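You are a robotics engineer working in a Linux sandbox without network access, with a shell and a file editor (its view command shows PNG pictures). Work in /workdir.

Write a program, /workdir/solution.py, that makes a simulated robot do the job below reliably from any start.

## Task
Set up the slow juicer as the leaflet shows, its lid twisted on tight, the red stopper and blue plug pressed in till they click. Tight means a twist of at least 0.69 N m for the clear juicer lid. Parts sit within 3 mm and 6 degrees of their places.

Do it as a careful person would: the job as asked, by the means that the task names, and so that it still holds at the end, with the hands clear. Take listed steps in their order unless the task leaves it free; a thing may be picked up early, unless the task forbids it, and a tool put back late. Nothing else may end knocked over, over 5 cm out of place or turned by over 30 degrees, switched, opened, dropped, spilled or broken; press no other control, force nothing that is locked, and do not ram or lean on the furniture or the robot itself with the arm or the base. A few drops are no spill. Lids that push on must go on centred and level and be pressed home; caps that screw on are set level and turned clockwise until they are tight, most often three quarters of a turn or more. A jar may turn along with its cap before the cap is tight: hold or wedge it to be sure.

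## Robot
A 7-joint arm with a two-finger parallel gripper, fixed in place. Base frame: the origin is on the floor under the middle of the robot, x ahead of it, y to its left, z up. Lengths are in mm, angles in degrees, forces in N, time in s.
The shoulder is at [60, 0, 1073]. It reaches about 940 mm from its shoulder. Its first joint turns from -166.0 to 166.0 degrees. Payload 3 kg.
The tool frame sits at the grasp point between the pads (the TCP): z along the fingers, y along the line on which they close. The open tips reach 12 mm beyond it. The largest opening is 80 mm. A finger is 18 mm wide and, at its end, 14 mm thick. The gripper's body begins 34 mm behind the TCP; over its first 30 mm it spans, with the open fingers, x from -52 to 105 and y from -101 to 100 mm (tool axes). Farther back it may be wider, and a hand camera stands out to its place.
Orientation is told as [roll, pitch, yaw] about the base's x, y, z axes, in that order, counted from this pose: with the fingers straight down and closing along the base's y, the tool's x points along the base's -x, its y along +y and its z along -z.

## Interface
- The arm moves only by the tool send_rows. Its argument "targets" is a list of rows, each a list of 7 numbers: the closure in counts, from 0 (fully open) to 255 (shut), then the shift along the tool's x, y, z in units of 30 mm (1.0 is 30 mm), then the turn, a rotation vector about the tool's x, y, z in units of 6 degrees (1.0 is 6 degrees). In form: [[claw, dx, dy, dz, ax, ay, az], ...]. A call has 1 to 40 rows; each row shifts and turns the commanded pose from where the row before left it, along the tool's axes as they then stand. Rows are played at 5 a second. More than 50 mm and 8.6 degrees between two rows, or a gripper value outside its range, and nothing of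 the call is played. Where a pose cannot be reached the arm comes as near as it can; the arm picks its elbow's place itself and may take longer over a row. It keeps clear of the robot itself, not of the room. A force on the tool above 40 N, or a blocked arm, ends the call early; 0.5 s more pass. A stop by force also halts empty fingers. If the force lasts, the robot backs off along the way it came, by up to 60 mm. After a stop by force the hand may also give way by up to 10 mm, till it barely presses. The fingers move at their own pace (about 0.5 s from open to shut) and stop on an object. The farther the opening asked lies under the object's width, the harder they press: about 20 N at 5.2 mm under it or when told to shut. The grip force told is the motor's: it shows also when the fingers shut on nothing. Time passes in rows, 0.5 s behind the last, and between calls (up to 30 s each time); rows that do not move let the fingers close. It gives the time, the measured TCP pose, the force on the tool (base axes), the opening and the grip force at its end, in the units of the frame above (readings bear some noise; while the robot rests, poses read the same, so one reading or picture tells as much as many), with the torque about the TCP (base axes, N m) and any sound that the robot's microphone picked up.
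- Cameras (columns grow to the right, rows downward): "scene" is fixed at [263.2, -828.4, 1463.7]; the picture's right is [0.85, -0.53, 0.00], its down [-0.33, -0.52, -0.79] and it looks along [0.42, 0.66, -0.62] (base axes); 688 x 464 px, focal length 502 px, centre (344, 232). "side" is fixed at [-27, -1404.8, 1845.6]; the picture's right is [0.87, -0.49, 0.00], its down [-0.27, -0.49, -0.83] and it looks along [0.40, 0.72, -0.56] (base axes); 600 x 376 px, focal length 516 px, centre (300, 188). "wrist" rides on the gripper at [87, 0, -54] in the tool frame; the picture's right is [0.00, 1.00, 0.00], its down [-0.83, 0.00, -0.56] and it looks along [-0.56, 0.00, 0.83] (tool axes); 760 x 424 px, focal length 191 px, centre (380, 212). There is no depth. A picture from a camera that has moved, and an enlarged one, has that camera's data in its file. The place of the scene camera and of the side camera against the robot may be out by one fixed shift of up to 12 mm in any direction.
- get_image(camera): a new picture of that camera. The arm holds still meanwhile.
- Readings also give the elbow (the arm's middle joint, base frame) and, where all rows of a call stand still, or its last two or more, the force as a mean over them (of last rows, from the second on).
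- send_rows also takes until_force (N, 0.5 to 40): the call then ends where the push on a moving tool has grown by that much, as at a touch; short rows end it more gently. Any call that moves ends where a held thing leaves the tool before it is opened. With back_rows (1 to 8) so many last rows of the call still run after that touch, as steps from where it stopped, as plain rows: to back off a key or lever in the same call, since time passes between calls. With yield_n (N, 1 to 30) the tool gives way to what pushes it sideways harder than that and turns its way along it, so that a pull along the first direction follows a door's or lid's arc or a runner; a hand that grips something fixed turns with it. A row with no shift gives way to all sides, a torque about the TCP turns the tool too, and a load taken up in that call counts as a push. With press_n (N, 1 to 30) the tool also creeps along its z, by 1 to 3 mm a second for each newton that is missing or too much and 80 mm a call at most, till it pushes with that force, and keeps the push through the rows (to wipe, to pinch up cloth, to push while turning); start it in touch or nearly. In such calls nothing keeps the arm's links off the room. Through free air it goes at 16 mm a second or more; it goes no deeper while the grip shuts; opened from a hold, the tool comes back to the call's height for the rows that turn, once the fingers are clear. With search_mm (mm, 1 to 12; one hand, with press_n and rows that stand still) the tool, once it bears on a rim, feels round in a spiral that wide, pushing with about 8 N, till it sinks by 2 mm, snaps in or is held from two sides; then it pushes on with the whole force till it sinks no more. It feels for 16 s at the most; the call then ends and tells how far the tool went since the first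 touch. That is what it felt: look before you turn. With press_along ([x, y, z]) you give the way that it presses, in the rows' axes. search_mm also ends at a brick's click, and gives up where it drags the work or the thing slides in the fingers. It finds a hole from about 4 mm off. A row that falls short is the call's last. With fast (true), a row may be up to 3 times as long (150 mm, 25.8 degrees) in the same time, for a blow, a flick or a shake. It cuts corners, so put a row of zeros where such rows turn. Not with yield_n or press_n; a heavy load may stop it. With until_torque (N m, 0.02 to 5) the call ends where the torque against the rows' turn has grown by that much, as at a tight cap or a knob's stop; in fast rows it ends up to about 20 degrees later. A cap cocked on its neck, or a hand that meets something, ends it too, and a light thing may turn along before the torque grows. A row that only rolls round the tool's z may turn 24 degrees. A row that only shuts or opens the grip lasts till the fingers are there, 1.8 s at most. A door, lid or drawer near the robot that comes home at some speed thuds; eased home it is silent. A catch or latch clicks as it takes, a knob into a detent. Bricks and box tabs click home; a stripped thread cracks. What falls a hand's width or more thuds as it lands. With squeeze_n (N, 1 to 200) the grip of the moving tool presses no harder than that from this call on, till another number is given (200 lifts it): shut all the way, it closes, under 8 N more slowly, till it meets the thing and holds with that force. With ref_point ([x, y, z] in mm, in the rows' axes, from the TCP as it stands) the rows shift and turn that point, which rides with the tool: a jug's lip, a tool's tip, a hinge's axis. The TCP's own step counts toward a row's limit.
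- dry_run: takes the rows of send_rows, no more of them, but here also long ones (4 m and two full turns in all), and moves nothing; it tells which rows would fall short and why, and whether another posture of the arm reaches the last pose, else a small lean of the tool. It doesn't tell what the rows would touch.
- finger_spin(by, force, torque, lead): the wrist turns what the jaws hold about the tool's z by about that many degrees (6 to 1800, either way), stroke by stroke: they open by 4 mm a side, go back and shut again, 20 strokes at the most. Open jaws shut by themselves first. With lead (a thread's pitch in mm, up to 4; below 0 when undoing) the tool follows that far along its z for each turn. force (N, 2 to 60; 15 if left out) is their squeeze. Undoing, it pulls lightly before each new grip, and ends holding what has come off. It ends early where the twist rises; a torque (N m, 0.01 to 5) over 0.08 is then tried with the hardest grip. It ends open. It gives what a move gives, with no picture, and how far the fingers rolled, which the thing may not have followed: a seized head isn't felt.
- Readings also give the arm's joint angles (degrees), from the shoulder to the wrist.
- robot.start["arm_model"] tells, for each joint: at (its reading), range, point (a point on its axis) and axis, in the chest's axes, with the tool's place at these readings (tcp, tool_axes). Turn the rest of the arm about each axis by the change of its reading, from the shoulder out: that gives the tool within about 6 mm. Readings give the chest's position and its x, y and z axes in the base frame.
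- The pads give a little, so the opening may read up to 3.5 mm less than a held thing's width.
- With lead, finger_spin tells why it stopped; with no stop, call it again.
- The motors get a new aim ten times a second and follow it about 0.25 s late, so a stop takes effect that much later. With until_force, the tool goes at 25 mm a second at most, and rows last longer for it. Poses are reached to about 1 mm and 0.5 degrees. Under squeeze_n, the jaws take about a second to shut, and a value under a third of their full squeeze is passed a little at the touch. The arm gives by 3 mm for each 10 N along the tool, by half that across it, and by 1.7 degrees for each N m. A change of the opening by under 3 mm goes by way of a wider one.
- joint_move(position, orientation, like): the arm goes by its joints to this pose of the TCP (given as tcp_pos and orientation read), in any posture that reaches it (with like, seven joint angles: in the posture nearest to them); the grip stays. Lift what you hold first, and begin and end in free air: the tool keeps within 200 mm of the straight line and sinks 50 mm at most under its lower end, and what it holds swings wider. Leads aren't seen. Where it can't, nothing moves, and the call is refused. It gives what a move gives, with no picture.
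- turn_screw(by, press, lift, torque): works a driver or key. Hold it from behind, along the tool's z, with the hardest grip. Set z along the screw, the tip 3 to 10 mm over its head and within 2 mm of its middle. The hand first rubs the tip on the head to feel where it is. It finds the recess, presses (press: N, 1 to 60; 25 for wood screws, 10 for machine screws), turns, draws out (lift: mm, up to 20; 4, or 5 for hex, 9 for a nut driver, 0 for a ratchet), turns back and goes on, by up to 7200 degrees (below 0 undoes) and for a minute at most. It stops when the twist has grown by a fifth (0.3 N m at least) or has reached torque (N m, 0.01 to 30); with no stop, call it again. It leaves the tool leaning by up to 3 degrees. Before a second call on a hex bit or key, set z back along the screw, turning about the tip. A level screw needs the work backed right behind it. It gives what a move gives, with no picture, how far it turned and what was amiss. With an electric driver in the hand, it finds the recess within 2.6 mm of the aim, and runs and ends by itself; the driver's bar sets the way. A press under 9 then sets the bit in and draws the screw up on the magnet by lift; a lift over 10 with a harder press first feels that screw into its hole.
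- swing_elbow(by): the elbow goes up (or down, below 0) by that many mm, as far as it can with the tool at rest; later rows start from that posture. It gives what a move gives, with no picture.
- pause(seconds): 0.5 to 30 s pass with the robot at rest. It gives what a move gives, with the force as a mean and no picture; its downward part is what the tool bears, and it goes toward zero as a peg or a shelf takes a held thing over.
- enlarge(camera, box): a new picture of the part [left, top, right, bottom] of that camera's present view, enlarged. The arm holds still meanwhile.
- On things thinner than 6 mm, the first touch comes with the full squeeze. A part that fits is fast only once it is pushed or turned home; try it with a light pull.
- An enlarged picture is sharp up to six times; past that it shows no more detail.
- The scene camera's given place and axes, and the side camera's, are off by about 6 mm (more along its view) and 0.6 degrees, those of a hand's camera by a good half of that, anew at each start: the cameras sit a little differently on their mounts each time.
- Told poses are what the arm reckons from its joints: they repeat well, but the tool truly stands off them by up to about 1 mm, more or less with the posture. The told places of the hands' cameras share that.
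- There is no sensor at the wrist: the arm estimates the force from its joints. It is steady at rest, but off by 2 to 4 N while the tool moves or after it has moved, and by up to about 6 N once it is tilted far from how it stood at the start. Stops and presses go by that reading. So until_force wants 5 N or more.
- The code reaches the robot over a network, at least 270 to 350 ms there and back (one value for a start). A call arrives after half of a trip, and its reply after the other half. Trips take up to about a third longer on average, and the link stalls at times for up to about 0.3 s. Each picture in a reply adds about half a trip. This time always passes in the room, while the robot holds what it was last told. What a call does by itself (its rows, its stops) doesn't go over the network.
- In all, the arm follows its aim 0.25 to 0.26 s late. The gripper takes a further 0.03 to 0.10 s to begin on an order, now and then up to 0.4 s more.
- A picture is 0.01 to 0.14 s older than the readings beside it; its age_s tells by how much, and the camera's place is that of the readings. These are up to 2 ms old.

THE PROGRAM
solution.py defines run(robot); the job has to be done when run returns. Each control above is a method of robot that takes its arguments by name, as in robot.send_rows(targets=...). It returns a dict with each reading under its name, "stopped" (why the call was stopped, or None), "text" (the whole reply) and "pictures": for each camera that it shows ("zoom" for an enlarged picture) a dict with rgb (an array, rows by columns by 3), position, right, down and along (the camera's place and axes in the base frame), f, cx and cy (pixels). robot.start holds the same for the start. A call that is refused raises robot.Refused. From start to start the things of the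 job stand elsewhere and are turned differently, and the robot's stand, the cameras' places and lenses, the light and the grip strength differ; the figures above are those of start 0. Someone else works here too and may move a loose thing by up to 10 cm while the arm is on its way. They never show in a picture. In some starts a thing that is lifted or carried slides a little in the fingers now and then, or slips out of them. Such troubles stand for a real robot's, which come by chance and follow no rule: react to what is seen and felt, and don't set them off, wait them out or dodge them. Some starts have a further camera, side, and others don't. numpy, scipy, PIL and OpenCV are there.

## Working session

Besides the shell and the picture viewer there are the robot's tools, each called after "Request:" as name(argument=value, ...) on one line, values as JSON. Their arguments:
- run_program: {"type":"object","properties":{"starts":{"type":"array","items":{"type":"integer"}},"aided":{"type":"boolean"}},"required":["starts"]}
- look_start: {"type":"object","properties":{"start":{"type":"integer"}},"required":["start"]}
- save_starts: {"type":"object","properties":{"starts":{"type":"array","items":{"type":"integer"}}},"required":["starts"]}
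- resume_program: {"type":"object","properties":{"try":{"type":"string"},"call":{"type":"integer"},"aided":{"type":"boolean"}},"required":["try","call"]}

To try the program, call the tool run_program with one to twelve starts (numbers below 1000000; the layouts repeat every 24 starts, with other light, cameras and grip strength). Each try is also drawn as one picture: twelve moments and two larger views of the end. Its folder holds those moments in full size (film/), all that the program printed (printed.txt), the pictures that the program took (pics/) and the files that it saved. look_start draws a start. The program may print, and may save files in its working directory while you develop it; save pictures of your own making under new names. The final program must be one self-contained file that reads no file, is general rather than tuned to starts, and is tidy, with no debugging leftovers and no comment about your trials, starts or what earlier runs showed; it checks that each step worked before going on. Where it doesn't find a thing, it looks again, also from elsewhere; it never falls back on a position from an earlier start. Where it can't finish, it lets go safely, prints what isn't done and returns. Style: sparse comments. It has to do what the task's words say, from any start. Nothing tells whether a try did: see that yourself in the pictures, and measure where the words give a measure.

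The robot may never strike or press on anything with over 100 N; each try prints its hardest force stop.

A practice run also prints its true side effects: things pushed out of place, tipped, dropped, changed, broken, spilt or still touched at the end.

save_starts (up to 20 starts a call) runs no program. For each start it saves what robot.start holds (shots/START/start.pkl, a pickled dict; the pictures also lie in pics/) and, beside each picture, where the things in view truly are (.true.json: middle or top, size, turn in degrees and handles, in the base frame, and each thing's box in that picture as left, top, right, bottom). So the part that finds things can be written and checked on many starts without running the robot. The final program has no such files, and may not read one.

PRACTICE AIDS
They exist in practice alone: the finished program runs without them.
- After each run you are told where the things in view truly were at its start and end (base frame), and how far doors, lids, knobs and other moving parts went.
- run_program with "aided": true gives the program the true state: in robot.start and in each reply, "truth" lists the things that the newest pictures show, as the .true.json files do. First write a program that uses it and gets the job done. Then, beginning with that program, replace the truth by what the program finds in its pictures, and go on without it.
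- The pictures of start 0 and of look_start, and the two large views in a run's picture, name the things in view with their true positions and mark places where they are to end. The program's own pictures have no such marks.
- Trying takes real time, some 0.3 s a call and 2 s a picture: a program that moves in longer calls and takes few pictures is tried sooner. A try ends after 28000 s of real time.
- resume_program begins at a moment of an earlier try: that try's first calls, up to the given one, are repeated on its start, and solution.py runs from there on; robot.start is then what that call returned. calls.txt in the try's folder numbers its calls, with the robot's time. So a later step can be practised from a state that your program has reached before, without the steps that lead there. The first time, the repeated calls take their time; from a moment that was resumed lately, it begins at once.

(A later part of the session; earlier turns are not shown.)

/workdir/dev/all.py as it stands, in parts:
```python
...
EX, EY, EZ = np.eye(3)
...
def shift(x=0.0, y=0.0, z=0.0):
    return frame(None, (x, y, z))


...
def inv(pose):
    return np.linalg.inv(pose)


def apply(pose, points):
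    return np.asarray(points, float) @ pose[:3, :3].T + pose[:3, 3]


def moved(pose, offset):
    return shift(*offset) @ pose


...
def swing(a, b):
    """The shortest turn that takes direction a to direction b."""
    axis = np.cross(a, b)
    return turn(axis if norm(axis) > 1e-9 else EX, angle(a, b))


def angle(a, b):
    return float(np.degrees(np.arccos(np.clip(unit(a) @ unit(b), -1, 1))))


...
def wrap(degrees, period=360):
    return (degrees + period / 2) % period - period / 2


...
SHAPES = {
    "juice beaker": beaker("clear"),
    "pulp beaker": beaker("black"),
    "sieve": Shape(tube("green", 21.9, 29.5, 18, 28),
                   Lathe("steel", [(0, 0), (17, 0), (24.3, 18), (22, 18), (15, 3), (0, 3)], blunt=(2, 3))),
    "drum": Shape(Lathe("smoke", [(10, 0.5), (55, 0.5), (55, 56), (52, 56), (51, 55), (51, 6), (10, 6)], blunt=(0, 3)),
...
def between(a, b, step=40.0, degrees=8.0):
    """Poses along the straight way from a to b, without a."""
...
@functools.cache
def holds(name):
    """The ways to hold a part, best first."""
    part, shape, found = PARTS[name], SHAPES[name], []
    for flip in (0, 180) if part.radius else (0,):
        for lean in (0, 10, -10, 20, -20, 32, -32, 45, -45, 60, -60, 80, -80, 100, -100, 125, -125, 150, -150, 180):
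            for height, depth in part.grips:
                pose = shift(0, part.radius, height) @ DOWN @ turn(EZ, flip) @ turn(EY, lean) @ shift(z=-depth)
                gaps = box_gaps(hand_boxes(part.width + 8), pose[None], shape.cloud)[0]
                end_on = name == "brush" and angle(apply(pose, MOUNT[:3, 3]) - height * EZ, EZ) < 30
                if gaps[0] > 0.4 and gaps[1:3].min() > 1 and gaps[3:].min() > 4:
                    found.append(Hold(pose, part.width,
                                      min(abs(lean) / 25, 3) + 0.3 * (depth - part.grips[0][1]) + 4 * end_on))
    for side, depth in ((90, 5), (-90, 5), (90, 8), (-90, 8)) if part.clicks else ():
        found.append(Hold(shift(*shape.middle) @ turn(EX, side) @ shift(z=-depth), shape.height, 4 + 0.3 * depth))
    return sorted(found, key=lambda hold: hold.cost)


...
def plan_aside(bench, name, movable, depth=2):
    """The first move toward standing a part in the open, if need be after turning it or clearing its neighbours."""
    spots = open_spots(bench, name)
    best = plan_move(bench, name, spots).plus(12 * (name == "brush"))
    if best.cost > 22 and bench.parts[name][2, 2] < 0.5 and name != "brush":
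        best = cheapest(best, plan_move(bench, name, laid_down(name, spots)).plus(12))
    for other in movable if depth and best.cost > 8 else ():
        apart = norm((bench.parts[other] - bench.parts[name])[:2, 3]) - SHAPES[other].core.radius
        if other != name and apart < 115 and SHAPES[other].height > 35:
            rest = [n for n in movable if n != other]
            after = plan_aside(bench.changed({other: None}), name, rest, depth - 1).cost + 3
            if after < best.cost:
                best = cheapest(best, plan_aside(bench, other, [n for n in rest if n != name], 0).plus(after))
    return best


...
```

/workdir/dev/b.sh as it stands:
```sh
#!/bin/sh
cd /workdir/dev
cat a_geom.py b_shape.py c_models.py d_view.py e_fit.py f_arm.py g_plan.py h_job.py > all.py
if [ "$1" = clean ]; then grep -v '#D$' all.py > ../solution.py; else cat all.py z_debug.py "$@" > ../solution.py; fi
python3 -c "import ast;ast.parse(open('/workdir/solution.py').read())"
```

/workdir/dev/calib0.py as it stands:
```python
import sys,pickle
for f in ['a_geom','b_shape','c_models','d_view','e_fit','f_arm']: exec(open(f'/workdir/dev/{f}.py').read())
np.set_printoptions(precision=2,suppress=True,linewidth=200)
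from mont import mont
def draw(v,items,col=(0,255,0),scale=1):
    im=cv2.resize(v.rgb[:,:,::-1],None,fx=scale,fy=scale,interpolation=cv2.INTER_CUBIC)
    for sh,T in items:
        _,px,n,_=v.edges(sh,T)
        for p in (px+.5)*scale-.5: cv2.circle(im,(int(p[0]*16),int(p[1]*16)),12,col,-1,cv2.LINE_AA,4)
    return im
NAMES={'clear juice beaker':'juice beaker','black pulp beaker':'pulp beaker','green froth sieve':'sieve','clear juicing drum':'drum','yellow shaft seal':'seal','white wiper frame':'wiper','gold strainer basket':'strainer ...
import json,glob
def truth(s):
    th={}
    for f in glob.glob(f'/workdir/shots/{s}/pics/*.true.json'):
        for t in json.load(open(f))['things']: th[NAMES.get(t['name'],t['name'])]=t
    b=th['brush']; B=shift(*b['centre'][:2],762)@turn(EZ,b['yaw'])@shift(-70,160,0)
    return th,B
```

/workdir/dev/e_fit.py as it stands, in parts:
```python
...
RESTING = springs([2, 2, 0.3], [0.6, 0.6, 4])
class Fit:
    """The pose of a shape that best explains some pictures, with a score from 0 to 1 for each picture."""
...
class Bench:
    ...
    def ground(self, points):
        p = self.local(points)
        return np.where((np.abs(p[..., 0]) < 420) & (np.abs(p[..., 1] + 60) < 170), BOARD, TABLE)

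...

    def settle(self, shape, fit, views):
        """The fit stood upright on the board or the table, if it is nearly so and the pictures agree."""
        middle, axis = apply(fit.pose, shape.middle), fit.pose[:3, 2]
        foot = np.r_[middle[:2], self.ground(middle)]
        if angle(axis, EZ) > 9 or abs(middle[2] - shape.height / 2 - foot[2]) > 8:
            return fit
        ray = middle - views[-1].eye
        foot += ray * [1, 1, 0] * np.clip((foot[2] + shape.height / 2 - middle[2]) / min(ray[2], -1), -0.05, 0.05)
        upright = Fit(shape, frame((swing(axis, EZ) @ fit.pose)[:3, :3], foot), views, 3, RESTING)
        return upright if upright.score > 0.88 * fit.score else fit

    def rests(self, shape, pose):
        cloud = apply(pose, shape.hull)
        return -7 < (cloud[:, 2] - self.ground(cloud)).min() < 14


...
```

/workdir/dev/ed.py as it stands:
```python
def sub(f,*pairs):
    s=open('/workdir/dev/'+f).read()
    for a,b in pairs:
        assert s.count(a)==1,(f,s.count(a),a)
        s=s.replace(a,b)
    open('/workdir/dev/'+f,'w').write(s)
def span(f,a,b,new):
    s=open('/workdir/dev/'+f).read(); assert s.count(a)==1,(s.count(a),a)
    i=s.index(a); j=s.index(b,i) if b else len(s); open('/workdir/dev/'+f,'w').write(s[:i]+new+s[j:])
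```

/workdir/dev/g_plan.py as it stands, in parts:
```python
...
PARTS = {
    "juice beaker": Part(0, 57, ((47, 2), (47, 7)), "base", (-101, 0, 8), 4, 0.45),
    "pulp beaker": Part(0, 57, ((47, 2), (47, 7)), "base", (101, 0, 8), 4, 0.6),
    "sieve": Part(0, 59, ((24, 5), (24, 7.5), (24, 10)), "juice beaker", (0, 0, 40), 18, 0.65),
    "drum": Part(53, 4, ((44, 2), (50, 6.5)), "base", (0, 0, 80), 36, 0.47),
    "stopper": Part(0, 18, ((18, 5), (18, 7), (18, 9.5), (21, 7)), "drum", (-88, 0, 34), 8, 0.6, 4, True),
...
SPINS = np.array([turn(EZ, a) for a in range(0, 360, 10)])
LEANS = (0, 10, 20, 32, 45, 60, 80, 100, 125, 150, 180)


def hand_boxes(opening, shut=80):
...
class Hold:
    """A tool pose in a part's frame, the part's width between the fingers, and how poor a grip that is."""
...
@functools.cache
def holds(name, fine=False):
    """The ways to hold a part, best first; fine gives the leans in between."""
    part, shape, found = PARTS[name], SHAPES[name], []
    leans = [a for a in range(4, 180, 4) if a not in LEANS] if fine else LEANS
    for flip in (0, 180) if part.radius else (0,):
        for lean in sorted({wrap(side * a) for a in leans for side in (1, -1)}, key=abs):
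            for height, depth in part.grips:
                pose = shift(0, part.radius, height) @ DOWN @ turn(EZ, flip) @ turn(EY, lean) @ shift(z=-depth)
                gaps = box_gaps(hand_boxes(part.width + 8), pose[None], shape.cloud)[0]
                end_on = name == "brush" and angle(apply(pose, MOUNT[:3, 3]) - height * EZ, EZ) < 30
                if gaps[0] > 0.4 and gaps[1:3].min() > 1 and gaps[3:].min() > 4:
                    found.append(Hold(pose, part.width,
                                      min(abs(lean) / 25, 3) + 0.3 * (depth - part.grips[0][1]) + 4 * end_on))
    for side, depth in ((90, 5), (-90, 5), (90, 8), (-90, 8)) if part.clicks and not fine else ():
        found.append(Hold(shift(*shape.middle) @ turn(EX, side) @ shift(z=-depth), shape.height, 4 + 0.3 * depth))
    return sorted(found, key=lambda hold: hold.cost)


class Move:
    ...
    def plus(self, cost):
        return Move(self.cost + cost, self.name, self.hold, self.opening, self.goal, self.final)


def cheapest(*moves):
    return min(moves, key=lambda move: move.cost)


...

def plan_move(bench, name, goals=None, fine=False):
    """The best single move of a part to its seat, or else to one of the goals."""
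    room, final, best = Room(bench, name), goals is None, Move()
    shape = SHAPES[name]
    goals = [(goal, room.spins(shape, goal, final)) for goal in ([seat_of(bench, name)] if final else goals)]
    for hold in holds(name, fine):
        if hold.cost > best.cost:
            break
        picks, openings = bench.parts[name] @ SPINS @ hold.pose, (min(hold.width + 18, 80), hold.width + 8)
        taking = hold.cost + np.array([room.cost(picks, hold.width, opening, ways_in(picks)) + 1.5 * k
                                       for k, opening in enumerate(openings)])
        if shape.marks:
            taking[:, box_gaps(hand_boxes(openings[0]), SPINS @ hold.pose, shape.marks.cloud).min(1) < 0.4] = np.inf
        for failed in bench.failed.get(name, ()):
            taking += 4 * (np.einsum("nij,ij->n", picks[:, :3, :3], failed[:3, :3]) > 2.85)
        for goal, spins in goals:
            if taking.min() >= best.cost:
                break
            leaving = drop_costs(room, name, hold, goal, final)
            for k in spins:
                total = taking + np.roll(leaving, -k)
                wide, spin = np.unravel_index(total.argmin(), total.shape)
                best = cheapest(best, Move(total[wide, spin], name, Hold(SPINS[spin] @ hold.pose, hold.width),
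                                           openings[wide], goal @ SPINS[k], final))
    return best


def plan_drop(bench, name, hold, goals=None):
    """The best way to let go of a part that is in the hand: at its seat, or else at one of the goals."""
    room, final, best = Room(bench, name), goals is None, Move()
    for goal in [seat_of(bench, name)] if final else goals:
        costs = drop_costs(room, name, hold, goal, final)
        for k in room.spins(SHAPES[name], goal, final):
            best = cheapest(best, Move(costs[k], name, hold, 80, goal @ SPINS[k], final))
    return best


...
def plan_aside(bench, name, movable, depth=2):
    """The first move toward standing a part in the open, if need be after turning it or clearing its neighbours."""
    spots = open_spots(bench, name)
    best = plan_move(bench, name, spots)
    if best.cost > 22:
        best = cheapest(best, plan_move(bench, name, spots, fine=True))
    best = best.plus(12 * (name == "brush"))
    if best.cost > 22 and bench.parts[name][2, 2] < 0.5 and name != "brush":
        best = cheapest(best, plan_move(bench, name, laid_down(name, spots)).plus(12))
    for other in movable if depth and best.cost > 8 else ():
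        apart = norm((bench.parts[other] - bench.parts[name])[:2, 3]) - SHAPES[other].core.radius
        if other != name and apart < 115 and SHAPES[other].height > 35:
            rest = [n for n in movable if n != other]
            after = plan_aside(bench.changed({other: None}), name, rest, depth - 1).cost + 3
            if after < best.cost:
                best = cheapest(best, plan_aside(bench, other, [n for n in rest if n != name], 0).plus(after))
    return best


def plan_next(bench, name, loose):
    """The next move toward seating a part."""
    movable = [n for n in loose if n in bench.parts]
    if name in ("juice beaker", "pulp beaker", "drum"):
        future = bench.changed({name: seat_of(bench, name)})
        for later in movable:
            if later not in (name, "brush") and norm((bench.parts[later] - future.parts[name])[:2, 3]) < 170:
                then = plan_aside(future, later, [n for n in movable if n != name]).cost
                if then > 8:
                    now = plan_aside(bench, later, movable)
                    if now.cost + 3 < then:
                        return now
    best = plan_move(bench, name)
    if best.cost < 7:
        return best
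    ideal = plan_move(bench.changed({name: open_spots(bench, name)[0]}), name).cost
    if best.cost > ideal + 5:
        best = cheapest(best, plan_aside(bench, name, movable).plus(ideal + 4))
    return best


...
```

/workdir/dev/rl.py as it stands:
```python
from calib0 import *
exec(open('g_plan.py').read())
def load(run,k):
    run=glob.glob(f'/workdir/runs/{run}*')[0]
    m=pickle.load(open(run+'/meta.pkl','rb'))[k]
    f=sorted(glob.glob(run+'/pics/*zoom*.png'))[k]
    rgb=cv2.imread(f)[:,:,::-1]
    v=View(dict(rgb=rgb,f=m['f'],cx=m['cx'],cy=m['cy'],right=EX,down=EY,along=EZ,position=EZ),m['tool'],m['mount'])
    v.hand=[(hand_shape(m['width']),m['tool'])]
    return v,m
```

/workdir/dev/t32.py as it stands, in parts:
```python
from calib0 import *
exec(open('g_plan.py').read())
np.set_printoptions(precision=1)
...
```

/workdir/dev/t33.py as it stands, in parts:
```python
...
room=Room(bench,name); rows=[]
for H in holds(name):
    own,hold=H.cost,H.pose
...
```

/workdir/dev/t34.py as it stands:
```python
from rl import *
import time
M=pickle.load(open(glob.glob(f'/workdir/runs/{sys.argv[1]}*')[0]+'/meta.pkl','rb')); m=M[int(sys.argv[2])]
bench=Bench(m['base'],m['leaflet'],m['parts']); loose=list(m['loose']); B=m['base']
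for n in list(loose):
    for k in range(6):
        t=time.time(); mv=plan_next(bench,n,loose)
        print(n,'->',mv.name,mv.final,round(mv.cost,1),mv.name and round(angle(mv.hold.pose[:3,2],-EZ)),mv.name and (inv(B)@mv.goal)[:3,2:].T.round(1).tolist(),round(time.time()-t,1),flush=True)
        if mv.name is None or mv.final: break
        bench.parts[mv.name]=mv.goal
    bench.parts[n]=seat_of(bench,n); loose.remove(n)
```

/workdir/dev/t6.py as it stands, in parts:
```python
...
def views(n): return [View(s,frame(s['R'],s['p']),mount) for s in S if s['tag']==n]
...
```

```bash
cd /workdir/dev && python3 t33.py 025_start18 10 plug; python3 - <<'E'
import sys; sys.argv=['x']
from rl import *
M=pickle.load(open(glob.glob('/workdir/runs/025_start18*')[0]+'/meta.pkl','rb'))
for k in (10,11,12,20,25,30,35,40):
    if k<len(M):
        m=M[k]; P=m['parts'].get('plug'); print(k,m['loose'][0],P is not None and (inv(m['base'])@P)[:3,2:].T.round(2).tolist())
print([ (round(angle(h.pose[:3,2],-EZ)),round(h.cost,1)) for h in holds('plug',True)])
E
```

```text
B [-95.4 124.8  -0.9] axis [0.1 1.  0. ] ['juice beaker', 'pulp beaker']
  viol 4.4 own 4.3 hold 100 lean 15 effort 1.22 [ 2.1 15.5 19.6 19.5 16.6  8.4 17.6 26.  33.5] [1.2 1.1 1.  1.1 0.9] [728.2  10.2  57.1   2.5] [-0.1  0.2 -1. ]
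  viol 4.4 own 4.3 hold 100 lean 15 effort 1.22 [ 2.1 15.5 19.6 19.5 16.6 14.6 23.1 26.  33.5] [1.2 1.1 1.  1.1 0.9] [ 728.2   10.2   57.1 -177.5] [-0.1  0.2 -1. ]
  viol 5.6 own 3.6 hold 100 lean 15 effort 1.23 [-0.3 16.  17.1 17.1 16.6  6.1 17.6 26.  31.7] [1.2 1.1 1.  1.1 0.9] [729.1  10.2  56.9   2.5] [-0.1  0.2 -1. ]
  viol 5.6 own 3.6 hold 100 lean 15 effort 1.23 [-0.3 16.  17.1 17.1 16.6 14.9 22.2 26.  31.7] [1.2 1.1 1.  1.1 0.9] [ 729.1   10.2   56.9 -177.5] [-0.1  0.2 -1. ]
  viol 6.1 own 3.0 hold 100 lean 11 effort 1.31 [ 2.8 16.4 22.8 23.9 19.9  7.1 26.  26.  39.1] [1.3 1.2 1.1 1.2 1. ] [733.1  -1.9  58.    9.1] [ 0.   0.2 -1. ]
  viol 6.1 own 3.0 hold 100 lean 11 effort 1.31 [ 2.8 16.4 22.8 23.9 19.9 26.  26.  26.  39.1] [1.3 1.2 1.1 1.2 1. ] [ 733.1   -1.9   58.  -170.9] [ 0.   0.2 -1. ]
inf None 3.2452731132507324
10 juice beaker [[0.12, 0.99, 0.01], [-95.39, 124.78, -0.89]]
11 juice beaker [[0.12, 0.99, 0.01], [-95.39, 124.78, -0.89]]
12 juice beaker [[0.12, 0.99, 0.01], [-95.39, 124.78, -0.89]]
20 sieve [[0.12, 0.99, 0.01], [-95.39, 124.78, -0.89]]
25 drum [[0.12, 0.99, 0.01], [-95.39, 124.78, -0.89]]
30 stopper [[0.12, 0.99, 0.01], [-95.39, 124.78, -0.89]]
35 plug [[0.12, 0.99, 0.01], [-95.39, 124.78, -0.89]]
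40 plug False
[(4, 0.2), (4, 0.2), (8, 0.3), (8, 0.3), (12, 0.5), (12, 0.5), (16, 0.6), (16, 0.6), (4, 0.8), (4, 0.8), (4, 0.8), (4, 0.8), (8, 0.9), (8, 0.9), (8, 0.9), (8, 0.9), (24, 1.0), (24, 1.0), (12, 1.1), (12, 1.1), (12, 1.1), (12, 1.1), (28, 1.1), (28, 1.1), (16, 1.2), (16, 1.2), (16, 1.2), (16, 1.2), (36, 1.4), (36, 1.4), (4, 1.5), (4, 1.5), (24, 1.6), (24, 1.6), (24, 1.6), (24, 1.6), (40, 1.6), (40, 1.6), (8, 1.7), (8, 1.7), (28, 1.7), (28, 1.7), (28, 1.7), (28, 1.7), (44, 1.8), (44, 1.8), (12, 1.8), (12, 1.8), (48, 1.9), (48, 1.9), (16, 2.0), (16, 2.0), (36, 2.0), (36, 2.0), (36, 2.0), (36, 2.0), (52, 2.1), (52, 2.1), (40, 2.2), (40, 2.2), (40, 2.2), (40, 2.2), (56, 2.2), (56, 2.2), (24, 2.3), (24, 2.3), (44, 2.4), (44, 2.4), (44, 2.4), (44, 2.4), (28, 2.5), (28, 2.5), (48, 2.5), (48, 2.5), (48, 2.5), (48, 2.5), (64, 2.6), (64, 2.6), (52, 2.7), (52, 2.7), (52, 2.7), (52, 2.7), (68, 2.7), (68, 2.7), (36, 2.8), (36, 2.8), (56, 2.8), (56, 2.8), (56, 2.8), (56, 2.8), (72, 2.9), (72, 2.9), (40, 3.0), (40, 3.0), (76, 3.0), (76, 3.0), (84, 3.0), (84, 3.0), (88, 3.0), (88, 3.0), (92, 3.0), (92, 3.0), (96, 3.0), (96, 3.0), (104, 3.0), (104, 3.0), (108, 3.0), (108, 3.0), (112, 3.0), (112, 3.0), (116, 3.0), (116, 3.0), (120, 3.0), (120, 3.0), (124, 3.0), (124, 3.0), (128, 3.0), (128, 3.0), (132, 3.0), (132, 3.0), (136, 3.0), (136, 3.0), (140, 3.0), (140, 3.0), (144, 3.0), (144, 3.0), (148, 3.0), (148, 3.0), (152, 3.0), (152, 3.0), (156, 3.0), (156, 3.0), (160, 3.0), (160, 3.0), (164, 3.0), (164, 3.0), (168, 3.0), (168, 3.0), (172, 3.0), (172, 3.0), (176, 3.0), (176, 3.0), (44, 3.1), (44, 3.1), (64, 3.2), (64, 3.2), (64, 3.2), (64, 3.2), (48, 3.3), (48, 3.3), (68, 3.3), (68, 3.3), (68, 3.3), (68, 3.3), (52, 3.4), (52, 3.4), (72, 3.5), (72, 3.5), (72, 3.5), (72, 3.5), (56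, 3.6), (56, 3.6), (76, 3.6), (76, 3.6), (76, 3.6), (76, 3.6), (84, 3.6), (84, 3.6), (84, 3.6), (84, 3.6), (88, 3.6), (88, 3.6), (88, 3.6), (88, 3.6), (92, 3.6), (92, 3.6), (92, 3.6), (92, 3.6), (96, 3.6), (96, 3.6), (96, 3.6), (96, 3.6), (104, 3.6), (104, 3.6), (104, 3.6), (104, 3.6), (108, 3.6), (108, 3.6), (108, 3.6), (108, 3.6), (112, 3.6), (112, 3.6), (112, 3.6), (112, 3.6), (116, 3.6), (116, 3.6), (116, 3.6), (116, 3.6), (120, 3.6), (120, 3.6), (120, 3.6), (120, 3.6), (124, 3.6), (124, 3.6), (124, 3.6), (124, 3.6), (128, 3.6), (128, 3.6), (128, 3.6), (128, 3.6), (132, 3.6), (132, 3.6), (132, 3.6), (132, 3.6), (136, 3.6), (136, 3.6), (136, 3.6), (136, 3.6), (140, 3.6), (140, 3.6), (140, 3.6), (140, 3.6), (144, 3.6), (144, 3.6), (144, 3.6), (144, 3.6), (148, 3.6), (148, 3.6), (148, 3.6), (148, 3.6), (152, 3.6), (152, 3.6), (152, 3.6), (152, 3.6), (156, 3.6), (156, 3.6), (156, 3.6), (156, 3.6), (160, 3.6), (160, 3.6), (160, 3.6), (160, 3.6), (164, 3.6), (164, 3.6), (164, 3.6), (164, 3.6), (168, 3.6), (168, 3.6), (168, 3.6), (168, 3.6), (172, 3.6), (172, 3.6), (172, 3.6), (172, 3.6), (176, 3.6), (176, 3.6), (176, 3.6), (176, 3.6), (64, 3.9), (64, 3.9), (68, 4.1), (68, 4.1), (72, 4.2), (72, 4.2), (76, 4.3), (76, 4.3), (84, 4.3), (84, 4.3), (88, 4.3), (88, 4.3), (92, 4.3), (92, 4.3), (96, 4.3), (96, 4.3), (104, 4.3), (104, 4.3), (108, 4.3), (108, 4.3), (112, 4.3), (112, 4.3), (116, 4.3), (116, 4.3), (120, 4.3), (120, 4.3), (124, 4.3), (124, 4.3), (128, 4.3), (128, 4.3), (132, 4.3), (132, 4.3), (136, 4.3), (136, 4.3), (140, 4.3), (140, 4.3), (144, 4.3), (144, 4.3), (148, 4.3), (148, 4.3), (152, 4.3), (152, 4.3), (156, 4.3), (156, 4.3), (160, 4.3), (160, 4.3), (164, 4.3), (164, 4.3), (168, 4.3), (168, 4.3), (172, 4.3), (172, 4.3), (176, 4.3), (176, 4.3)]
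```

View /workdir/runs/025_start18/film.png

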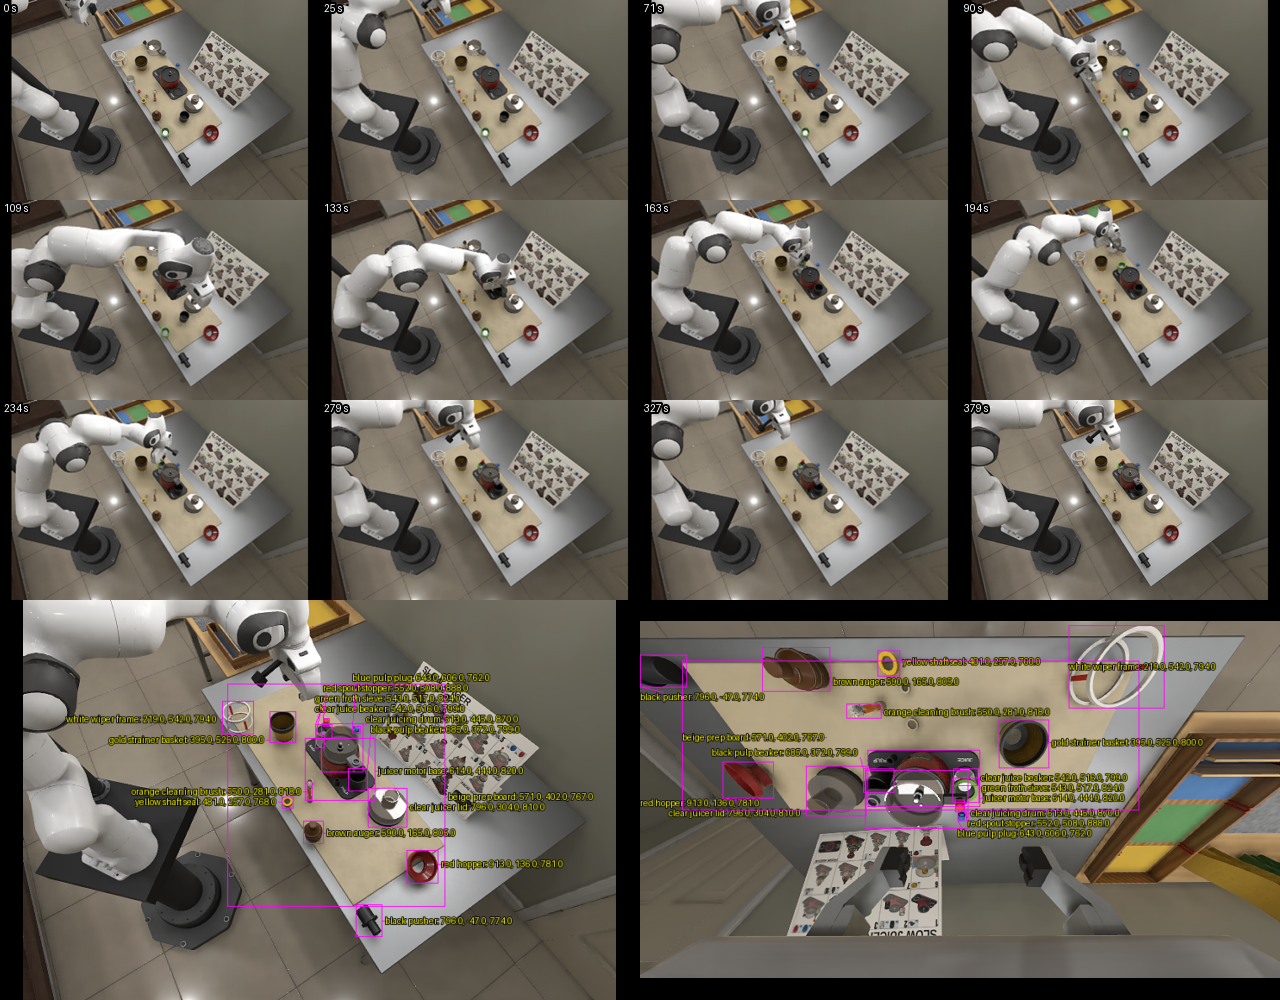

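```bash
cd /workdir/dev && python3 - <<'E'
from ed import *
sub('g_plan.py',
('''def holds(name, fine=False):
    """The ways to hold a part, best first; fine gives the leans in between."""
    part, shape, found = PARTS[name], SHAPES[name], []
    leans = [a for a in range(4, 180, 4) if a not in LEANS] if fine else LEANS
    for flip in (0, 180) if part.radius else (0,):
        for lean in sorted({wrap(side * a) for a in leans for side in (1, -1)}, key=abs):
''','''def holds(name):
    """The ways to hold a part, best first; leans between the usual ones are a last resort."""
    part, shape, found = PARTS[name], SHAPES[name], []
    for flip in (0, 180) if part.radius else (0,):
        for lean in sorted({wrap(side * a) for a in (*LEANS, *ODD_LEANS) for side in (1, -1)}, key=abs):
'''),
(''' if part.clicks and not fine else ():''',''' if part.clicks else ():'''),
('''                    found.append(Hold(pose, part.width,
                                      min(abs(lean) / 25, 3) + 0.3 * (depth - part.grips[0][1]) + 4 * end_on))
''','''                    cost = min(abs(lean) / 25, 3) + 0.3 * (depth - part.grips[0][1]) + 4 * end_on
                    found.append(Hold(pose, part.width, cost + 10 * (abs(lean) in ODD_LEANS)))
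'''),
('''LEANS = (0, 10, 20, 32, 45, 60, 80, 100, 125, 150, 180)
''','''LEANS = (0, 10, 20, 32, 45, 60, 80, 100, 125, 150, 180)
ODD_LEANS = (5, 15, 26, 38, 52, 66, 72, 85, 90, 95, 104, 108, 112, 116, 120, 133, 141, 160, 170)
'''),
('''goals=None, fine=False):''','''goals=None):'''),
('''holds(name, fine):''','''holds(name):'''),
('''    best = plan_move(bench, name, spots)
    if best.cost > 22:
        best = cheapest(best, plan_move(bench, name, spots, fine=True))
    best = best.plus(12 * (name == "brush"))
''','''    best = plan_move(bench, name, spots).plus(12 * (name == "brush"))
'''))
E
python3 t33.py 025_start18 10 plug; python3 t34.py 025_start18 10
```

```text
B [-95.4 124.8  -0.9] axis [0.1 1.  0. ] ['juice beaker', 'pulp beaker']
  viol 0.0 own 13.0 hold 108 lean 19 effort 0.92 [ 1.8 15.2 20.4 13.9  5.7 26.  26.  26.  20.8] [0.9 0.7 0.5 0.8 0.4] [ 711.8   -4.1   40.7 -169. ] [ 0.   0.3 -0.9]
  viol 0.0 own 13.6 hold 108 lean 19 effort 0.91 [ 3.7 14.5 22.3 13.9  5.7 26.  26.  26.  22.1] [0.9 0.7 0.5 0.8 0.4] [ 710.8   -4.2   40.3 -168.9] [ 0.   0.3 -0.9]
  viol 0.0 own 13.6 hold 108 lean 19 effort 0.96 [ 3.7 17.5 22.3 16.7  8.4 26.  26.  26.  23.1] [1.  0.8 0.6 0.9 0.5] [ 713.7   -4.    41.9 -169.1] [ 0.   0.3 -0.9]
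  viol 0.0 own 13.6 hold 112 lean 23 effort 0.79 [ 3.3 16.9 20.9  9.2  1.2 26.  26.  21.5 13.1] [0.8 0.6 0.4 0.7 0.3] [ 704.5   -5.9   32.9 -167.4] [ 0.   0.4 -0.9]
  viol 0.0 own 14.3 hold 108 lean 21 effort 0.98 [ 0.9 16.8 18.1 11.5  6.3 26.  26.  26.  35.8] [1.  0.8 0.6 0.9 0.5] [ 714.9  -17.8   45.8 -161. ] [ 0.2  0.3 -0.9]
  viol 0.2 own 14.3 hold 112 lean 25 effort 0.81 [ 0.4 16.  16.3  9.5  4.8 26.  26.  26.  26.3] [0.8 0.6 0.4 0.7 0.3] [ 705.6  -21.8   37.  -157.2] [ 0.2  0.4 -0.9]
34.85559995339167 plug 3.437676429748535
juice beaker -> juice beaker True 2.0 10 [[-0.0, -0.0, 1.0], [-101.0, 0.0, 8.0]] 8.3
pulp beaker -> pulp beaker True 1.3 0 [[0.0, 0.0, 1.0], [101.0, 0.0, 8.0]] 0.5
sieve -> sieve True 2.8 0 [[0.0, 0.0, 1.0], [-101.0, 0.0, 48.0]] 0.7
drum -> plug False 34.7 108 [[0.9, -0.4, 0.0], [309.2, -154.8, 12.0]] 8.5
drum -> drum True 0.9 0 [[0.0, 0.0, 1.0], [0.0, 0.0, 80.0]] 0.3
stopper -> stopper True 2.0 10 [[0.0, 0.0, 1.0], [-88.0, 0.0, 114.0]] 0.7
plug -> plug True 6.5 45 [[0.0, 0.0, 1.0], [86.0, 0.0, 114.0]] 1.1
seal -> seal True 4.8 0 [[0.0, 0.0, 1.0], [-0.0, 0.0, 86.0]] 2.1
wiper -> wiper True 1.9 0 [[0.0, 0.0, 1.0], [0.0, 0.0, 86.0]] 0.6
strainer -> strainer True 1.8 0 [[0.0, 0.0, 1.0], [0.0, 0.0, 86.0]] 0.6
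auger -> auger True 1.1 0 [[0.0, 0.0, 1.0], [0.0, 0.0, 98.0]] 0.1
lid -> lid True 1.5 10 [[-0.0, -0.0, 1.0], [0.0, 0.0, 128.3]] 0.2
hopper -> hopper True 5.6 45 [[0.0, 0.0, 1.0], [0.0, 0.0, 210.3]] 0.3
pusher -> pusher True 11.6 60 [[0.0, 0.0, 1.0], [0.0, 0.0, 190.3]] 0.9
brush -> brush True 7.0 45 [[-0.0, -0.0, 1.0], [68.0, -54.0, 8.0]] 1.2
```

```bash
cd /workdir/dev && python3 - <<'E'
from ed import *
span('e_fit.py','    def settle(self, shape, fit, views):','    def rests(','''    def settle(self, shape, fit, views):
        """The fit stood or laid on the board or the table, if it is nearly so and the pictures agree."""
        middle, axis = apply(fit.pose, shape.middle), fit.pose[:3, 2]
        standing = angle(axis, EZ) < 9
        pose = shift(*middle) @ swing(axis, EZ if standing else axis) @ shift(*-middle) @ fit.pose
        cloud, ray = apply(pose, shape.hull), middle - views[-1].eye
        rise = self.ground(middle) - cloud[:, 2].min()
        lying = axis[2] < 0.5 and not np.ptp(self.ground(cloud))
        if not (standing and abs(rise) < 8 or lying and abs(rise) < 5):
            return fit
        sideways = ray[:2] * np.clip(rise / min(ray[2], -1), -0.05, 0.05)
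        rested = Fit(shape, moved(pose, (*sideways, rise)), views, 3, RESTING)
        return rested if rested.score > 0.88 * fit.score else fit

''')
sub('g_plan.py',("                    if now.cost + 3 < then:","                    if now.cost + 3 < then or 20 < now.cost < np.inf:"))
E
python3 - <<'E'
import sys; sys.argv=['x']
from calib0 import *
print(swing(np.array([0.12,0.99,0.01]),np.array([0.12,0.99,0.01])))
E
python3 t34.py 025_start18 10 | head -4; ./b.sh
```

```text
[[1. 0. 0. 0.]
 [0. 1. 0. 0.]
 [0. 0. 1. 0.]
 [0. 0. 0. 1.]]
juice beaker -> plug False 34.9 108 [[0.7, 0.7, 0.0], [-508.2, -148.8, -0.0]] 7.3
juice beaker -> juice beaker True 2.0 10 [[-0.0, -0.0, 1.0], [-101.0, 0.0, 8.0]] 0.7
pulp beaker -> pulp beaker True 1.3 0 [[0.0, 0.0, 1.0], [101.0, 0.0, 8.0]] 0.5
sieve -> sieve True 2.8 0 [[0.0, 0.0, 1.0], [-101.0, 0.0, 48.0]] 0.6Traceback (most recent call last):
  File "/workdir/dev/t34.py", line 8, in <module>
    print(n,'->',mv.name,mv.final,round(mv.cost,1),mv.name and round(angle(mv.hold.pose[:3,2],-EZ)),mv.name and (inv(B)@mv.goal)[:3,2:].T.round(1).tolist(),round(time.time()-t,1),flush=True)
    ~~~~~^^^^^^^^^^^^^^^^^^^^^^^^^^^^^^^^^^^^^^^^^^^^^^^^^^^^^^^^^^^^^^^^^^^^^^^^^^^^^^^^^^^^^^^^^^^^^^^^^^^^^^^^^^^^^^^^^^^^^^^^^^^^^^^^^^^^^^^^^^^^^^^^^^^^^^^^^^^^^^^^^^^^^^^^^^^^^^^^^^^^^
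BrokenPipeError: [Errno 32] Broken pipe
Exception ignored on flushing sys.stdout:
BrokenPipeError: [Errno 32] Broken pipe
```

Request:
run_program(starts=[18,1,0])

```text
start 18: the program ran to its end; ended at 730 s after 344 calls; force stops 0; side effects: none; picture: runs/028_start18/film.png
truly, at the start (base frame, mm): clear juice beaker middle [361.0, 374.0, 791.0], turned 12.0 degrees; black pulp beaker middle [752.0, 194.0, 791.0], turned -46.0 degrees; green froth sieve middle [661.0, 83.0, 776.0], turned 5.0 degrees; clear juicing drum middle [440.0, 708.0, 790.0], turned -23.0 degrees; yellow shaft seal middle [481.0, 257.0, 768.0], turned -110.0 degrees; white wiper frame middle [219.0, 542.0, 794.0], turned 53.0 degrees; gold strainer basket middle [395.0, 525.0, 800.0], turned -116.0 degrees; brown auger middle [590.0, 165.0, 805.0], turned 88.0 degrees; red hopper middle [913.0, 136.0, 781.0], turned -97.0 degrees; black pusher middle [796.0, -47.0, 774.0], turned 41.0 degrees; orange cleaning brush middle [550.0, 281.0, 818.0], turned -45.0 degrees; clear juicer lid middle [796.0, 304.0, 810.0], turned -45.0 degrees; red spout stopper middle [434.0, 317.0, 774.0], turned -19.0 degrees; blue pulp plug middle [643.0, 606.0, 762.0], turned -52.0 degrees
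truly, at the end (base frame, mm): clear juice beaker middle [542.0, 516.0, 799.0], turned 122.0 degrees; black pulp beaker middle [686.0, 373.0, 799.0], turned -36.0 degrees; green froth sieve middle [543.0, 515.0, 824.0], turned -144.0 degrees; clear juicing drum middle [613.0, 445.0, 870.0], turned -45.0 degrees; yellow shaft seal middle [614.0, 444.0, 854.0], turned -90.0 degrees; white wiper frame middle [614.0, 445.0, 880.0], turned 136.0 degrees; gold strainer basket middle [614.0, 444.0, 886.0], turned -17.0 degrees; brown auger middle [614.0, 444.0, 903.0], turned 23.0 degrees; red hopper middle [614.0, 444.0, 991.0], turned -109.0 degrees; black pusher middle [614.0, 445.0, 989.0], turned 173.0 degrees; orange cleaning brush middle [624.0, 358.0, 826.0], turned -65.0 degrees; clear juicer lid middle [613.0, 444.0, 936.0], turned -125.0 degrees; red spout stopper middle [551.0, 507.0, 888.0], turned -79.0 degrees; blue pulp plug middle [674.0, 384.0, 888.0], turned 95.0 degrees; juicer motor base middle [614.0, 444.0, 820.0], turned -45.0 degrees; beige prep board middle [571.0, 402.0, 767.0], turned -45.0 degrees
The juicer is set up.

start 1: the program ran to its end; ended at 743 s after 317 calls; force stops 0; side effects: none; picture: runs/028_start1/film.png
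truly, at the start (base frame, mm): clear juice beaker middle [134.0, 365.0, 787.0], turned -120.0 degrees; black pulp beaker middle [523.0, 165.0, 779.0], turned -134.0 degrees; green froth sieve middle [373.0, 302.0, 776.0], turned 166.0 degrees; clear juicing drum middle [91.0, 863.0, 790.0], turned -64.0 degrees; yellow shaft seal middle [112.0, 474.0, 768.0], turned 102.0 degrees; white wiper frame middle [-144.0, 752.0, 794.0], turned 39.0 degrees; gold strainer basket middle [-4.0, 644.0, 800.0], turned -45.0 degrees; brown auger middle [257.0, 284.0, 805.0], turned 153.0 degrees; red hopper middle [555.0, 299.0, 783.0], turned 172.0 degrees; black pusher middle [395.0, 205.0, 801.0], turned -152.0 degrees; orange cleaning brush middle [197.0, 423.0, 818.0], turned -45.0 degrees; clear juicer lid middle [443.0, 445.0, 810.0], turned -45.0 degrees; red spout stopper middle [383.0, 595.0, 774.0], turned 120.0 degrees; blue pulp plug middle [311.0, 673.0, 774.0], turned -47.0 degrees
truly, at the end (base frame, mm): clear juice beaker middle [189.0, 657.0, 799.0], turned -52.0 degrees; black pulp beaker middle [333.0, 514.0, 799.0], turned -175.0 degrees; green froth sieve middle [189.0, 658.0, 824.0], turned -74.0 degrees; clear juicing drum middle [260.0, 587.0, 870.0], turned -45.0 degrees; yellow shaft seal middle [261.0, 586.0, 854.0], turned 180.0 degrees; white wiper frame middle [262.0, 585.0, 880.0], turned -42.0 degrees; gold strainer basket middle [262.0, 586.0, 886.0], turned -2.0 degrees; brown auger middle [261.0, 586.0, 903.0], turned -158.0 degrees; red hopper middle [261.0, 586.0, 991.0], turned 102.0 degrees; black pusher middle [261.0, 587.0, 989.0], turned 49.0 degrees; orange cleaning brush middle [270.0, 500.0, 826.0], turned -85.0 degrees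; clear juicer lid middle [261.0, 586.0, 936.0], turned -116.0 degrees; red spout stopper middle [199.0, 648.0, 888.0], turned 60.0 degrees; blue pulp plug middle [321.0, 525.0, 889.0], turned -148.0 degrees; juicer motor base middle [261.0, 586.0, 820.0], turned -45.0 degrees; beige prep board middle [218.0, 543.0, 767.0], turned -45.0 degrees
The juicer is set up.

start 0: the program ran to its end; ended at 911 s after 385 calls; force stops 0; side effects: none; picture: runs/028_start0/film.png
truly, at the start (base frame, mm): clear juice beaker middle [593.0, 52.0, 791.0], turned -90.0 degrees; black pulp beaker middle [660.0, -509.0, 786.0], turned 139.0 degrees; green froth sieve middle [555.0, -488.0, 776.0], turned 4.0 degrees; clear juicing drum middle [818.0, 229.0, 790.0], turned 156.0 degrees; yellow shaft seal middle [634.0, -36.0, 768.0], turned 158.0 degrees; white wiper frame middle [609.0, 342.0, 794.0], turned -111.0 degrees; gold strainer basket middle [572.0, 180.0, 800.0], turned 136.0 degrees; brown auger middle [589.0, -216.0, 805.0], turned -163.0 degrees; red hopper middle [777.0, -459.0, 783.0], turned -60.0 degrees; black pusher middle [598.0, -371.0, 801.0], turned 12.0 degrees; orange cleaning brush middle [588.0, -140.0, 818.0], turned -90.0 degrees; clear juicer lid middle [751.0, -285.0, 810.0], turned -4.0 degrees; red spout stopper middle [502.0, 41.0, 762.0], turned 159.0 degrees; blue pulp plug middle [552.0, -101.0, 774.0], turned 124.0 degrees
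truly, at the end (base frame, mm): clear juice beaker middle [748.0, 31.0, 799.0], turned 119.0 degrees; black pulp beaker middle [748.0, -172.0, 799.0], turned -103.0 degrees; green froth sieve middle [748.0, 32.0, 824.0], turned 43.0 degrees; clear juicing drum middle [747.0, -69.0, 870.0], turned -90.0 degrees; yellow shaft seal middle [748.0, -70.0, 854.0], turned -86.0 degrees; white wiper frame middle [747.0, -70.0, 880.0], turned -90.0 degrees; gold strainer basket middle [747.0, -71.0, 886.0], turned -44.0 degrees; brown auger middle [748.0, -70.0, 903.0], turned -26.0 degrees; red hopper middle [748.0, -70.0, 991.0], turned 43.0 degrees; black pusher middle [748.0, -70.0, 989.0], turned 173.0 degrees; orange cleaning brush middle [693.0, -138.0, 826.0], turned -110.0 degrees; clear juicer lid middle [747.0, -70.0, 936.0], turned 126.0 degrees; red spout stopper middle [748.0, 18.0, 888.0], turned -101.0 degrees; blue pulp plug middle [747.0, -156.0, 888.0], turned 134.0 degrees; juicer motor base middle [748.0, -70.0, 820.0], turned -90.0 degrees; beige prep board middle [688.0, -70.0, 767.0], turned -90.0 degrees
The juicer is set up.
```

```bash
cd /workdir && python3 dev/s.py 028; cat dev/s.py
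```

```text
028_start0 grip 20.9 juice pulp  sieve drum [TROUBLE the drum is not where it was t 194.4] [locate drum [None, 0.57] [-291.3 0.9 -0.3] t0.0 y-118.1] drum stopp [click 17 snap -0.0] plug [click 17 snap 0.3] seal [seated again seal [1.4 1.3] [-0.1 -0.6 4.4] t15.2 y-0.1] wiper strai [locate auger [None, 0.45] [ 145.3 -159.6 0.1] t0.1 y-0.0] auger lid [twist 1.05 False 199.8 0.13] [twist 0.9 False 199.4 0.28] [twist 0.8 False 199.7 0.16] [twist 0.8 False 199.5 0.05] [TROUBLE the lid does not get tight t 674.8] lid [seated again lid [1.3 1.4] [ 1.1 0.4 -2. ] t0.1 y-0.0] [twist 1.05 False 199.9 0.04] [twist 0.9 False 200.0 -0.08] [twist 0.8 True 85.5 -0.02] hoppe pushe brush [tip False 0.49 [0. 0. 0.2] t0.0 y0.0] [beside 0.0] [seated again brush [1.6 1.5] [ 0.2 -0.6 -0.2] t0.6 y0.0] | The juicer is set up.
028_start1 grip 22.8 juice pulp  sieve drum stopp [click 17 snap 0.3] plug [seated again plug [1.5 1.5] [-1.3 0.4 3.2] t1.6 y0.0] [click 17 snap 0.4] seal [seated again seal [1.5 1.3] [-0.3 0.2 6.6] t16.8 y0.6] wiper strai auger lid [twist 1.05 False 199.0 0.55] [twist 0.9 False 199.3 0.33] [twist 0.8 True 165.7 -0.18] hoppe pushe brush [tip False 0.49 [ 0. 0. -1.8] t0.0 y0.0] [beside 0.0] [seated again brush [1.6 1.4] [ 0.5 -0.3 0.1] t0.2 y0.0] | The juicer is set up.
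028_start18 grip 44.6 *plug juice pulp  sieve [locate plug [0.35] [-507.2 -150.3 -0.3] t90.2 y-153.1] drum stopp [seated again stopper [1.5 1.4] [-1.8 -2.9 -2.7] t0.2 y0.0] [click 17 snap 0.2] [locate plug [0.23, 0.32, 0.47] [-503.9 -152.1 2.2] t96.1 y-135.9] plug [seated again plug [1.5 1.5] [-0.8 -2.1 0.4] t17.2 y2.3] plug [click 17 1.5] [click 24 snap 0.0] seal wiper strai auger [down (0, 0) [ 0.4 0.1 14.6] t0.5 y-0.2] [wiggle 36 -0.37] lid [twist 1.05 True 108.4 0.01] hoppe pushe [seated again pusher [0.8 1. ] [-1.3 -1.3 -0.7] t0.2 y0.0] brush [tip False 0.5 [-0. 0. -1.8] t0.0 y0.0] [beside 0.0] [seated again brush [1.6 1.4] [ 0.6 -0.3 -0.2] t0.7 y0.0] | The juicer is set up.
import sys,glob,re
def summary(run):
    L=[l.rstrip() for l in open(run+'/log.txt')]
    out=[]; cur=''
    for l in L:
        s=re.sub(r'\s+',' ',l.strip())
        if l.startswith('    . '):
            m=re.search(r'\| (.*)',s); x=m.group(1) if m else ''
            if 'stopped' in x and 'as much as was asked' not in x and 'torque' not in x and 'it sank' not in x or 'heard' in x and 'snap' not in x or 'short' in x: out.append('!'+s.split()[1]+' '+re.sub(r'stops so far.*? N / ','',x)[:90])
            continue
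        if s.startswith('MOVE'):
            m=re.match(r'MOVE (.*) (True|False) (\S+) (\S+)',s); cur=m.group(1)
            out.append(('' if m.group(2)=='True' else '*')+cur[:5])
        elif s.startswith(('TROUBLE','not found','seated again','wiggle')): out.append('['+s[:90]+']')
        elif s.startswith('twist'): out.append('['+s+']')
        elif s.startswith('click'): out.append('['+s[:s.index('[')].strip()+']')
        elif s.startswith('down') and (not s.startswith('down (0, 0)') or abs(float(re.search(r'(\S+) ?\] tilt',s).group(1)))>2.5): out.append('['+s+']')
        elif s.startswith(('tip','beside')): out.append('['+s+']')
        elif 'SLID' in s: out.append('['+s+']')
        elif s.startswith('locate') and cur: out.append('['+s+']')
    g=[float(m.group(1)) for l in L for m in [re.search(r' w \S+ (\S+) \|',l)] if m]
    print(run.split('/')[-1],'grip',max(g),' '.join(out).replace(' d=',' ').replace('tilt=','t').replace('yaw=','y'),'|',open(run+'/printed.txt').read()[-400:].strip())
if '-v' in sys.argv:
    k=sys.argv.index('-v'); run=glob.glob(f'/workdir/runs/{sys.argv[1]}*')[0]; t0,t1=map(float,sys.argv[k+1:k+3]); t=0
    for l in open(run+'/log.txt'):
        s=re.sub(r'\s+',' ',l.strip())
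        if l.startswith('    . '):
            t=float(s.split()[1]); s=re.sub(r' T \[.*?\]','',s).replace('; the commanded pose now lies on the row\'s line, as far along as the tool got','').replace('the force on the tool changed by as much as was asked','force')
            s=re.sub(r'mean force: \[.*?\]','',s)
            if '-r' not in sys.argv: continue
        if t0<=t<=t1 and not s.startswith('check') : print(s[:230])
else:
    for a in sys.argv[1:]:
        for run in sorted(glob.glob(f'/workdir/runs/{a}*')): summary(run)
```

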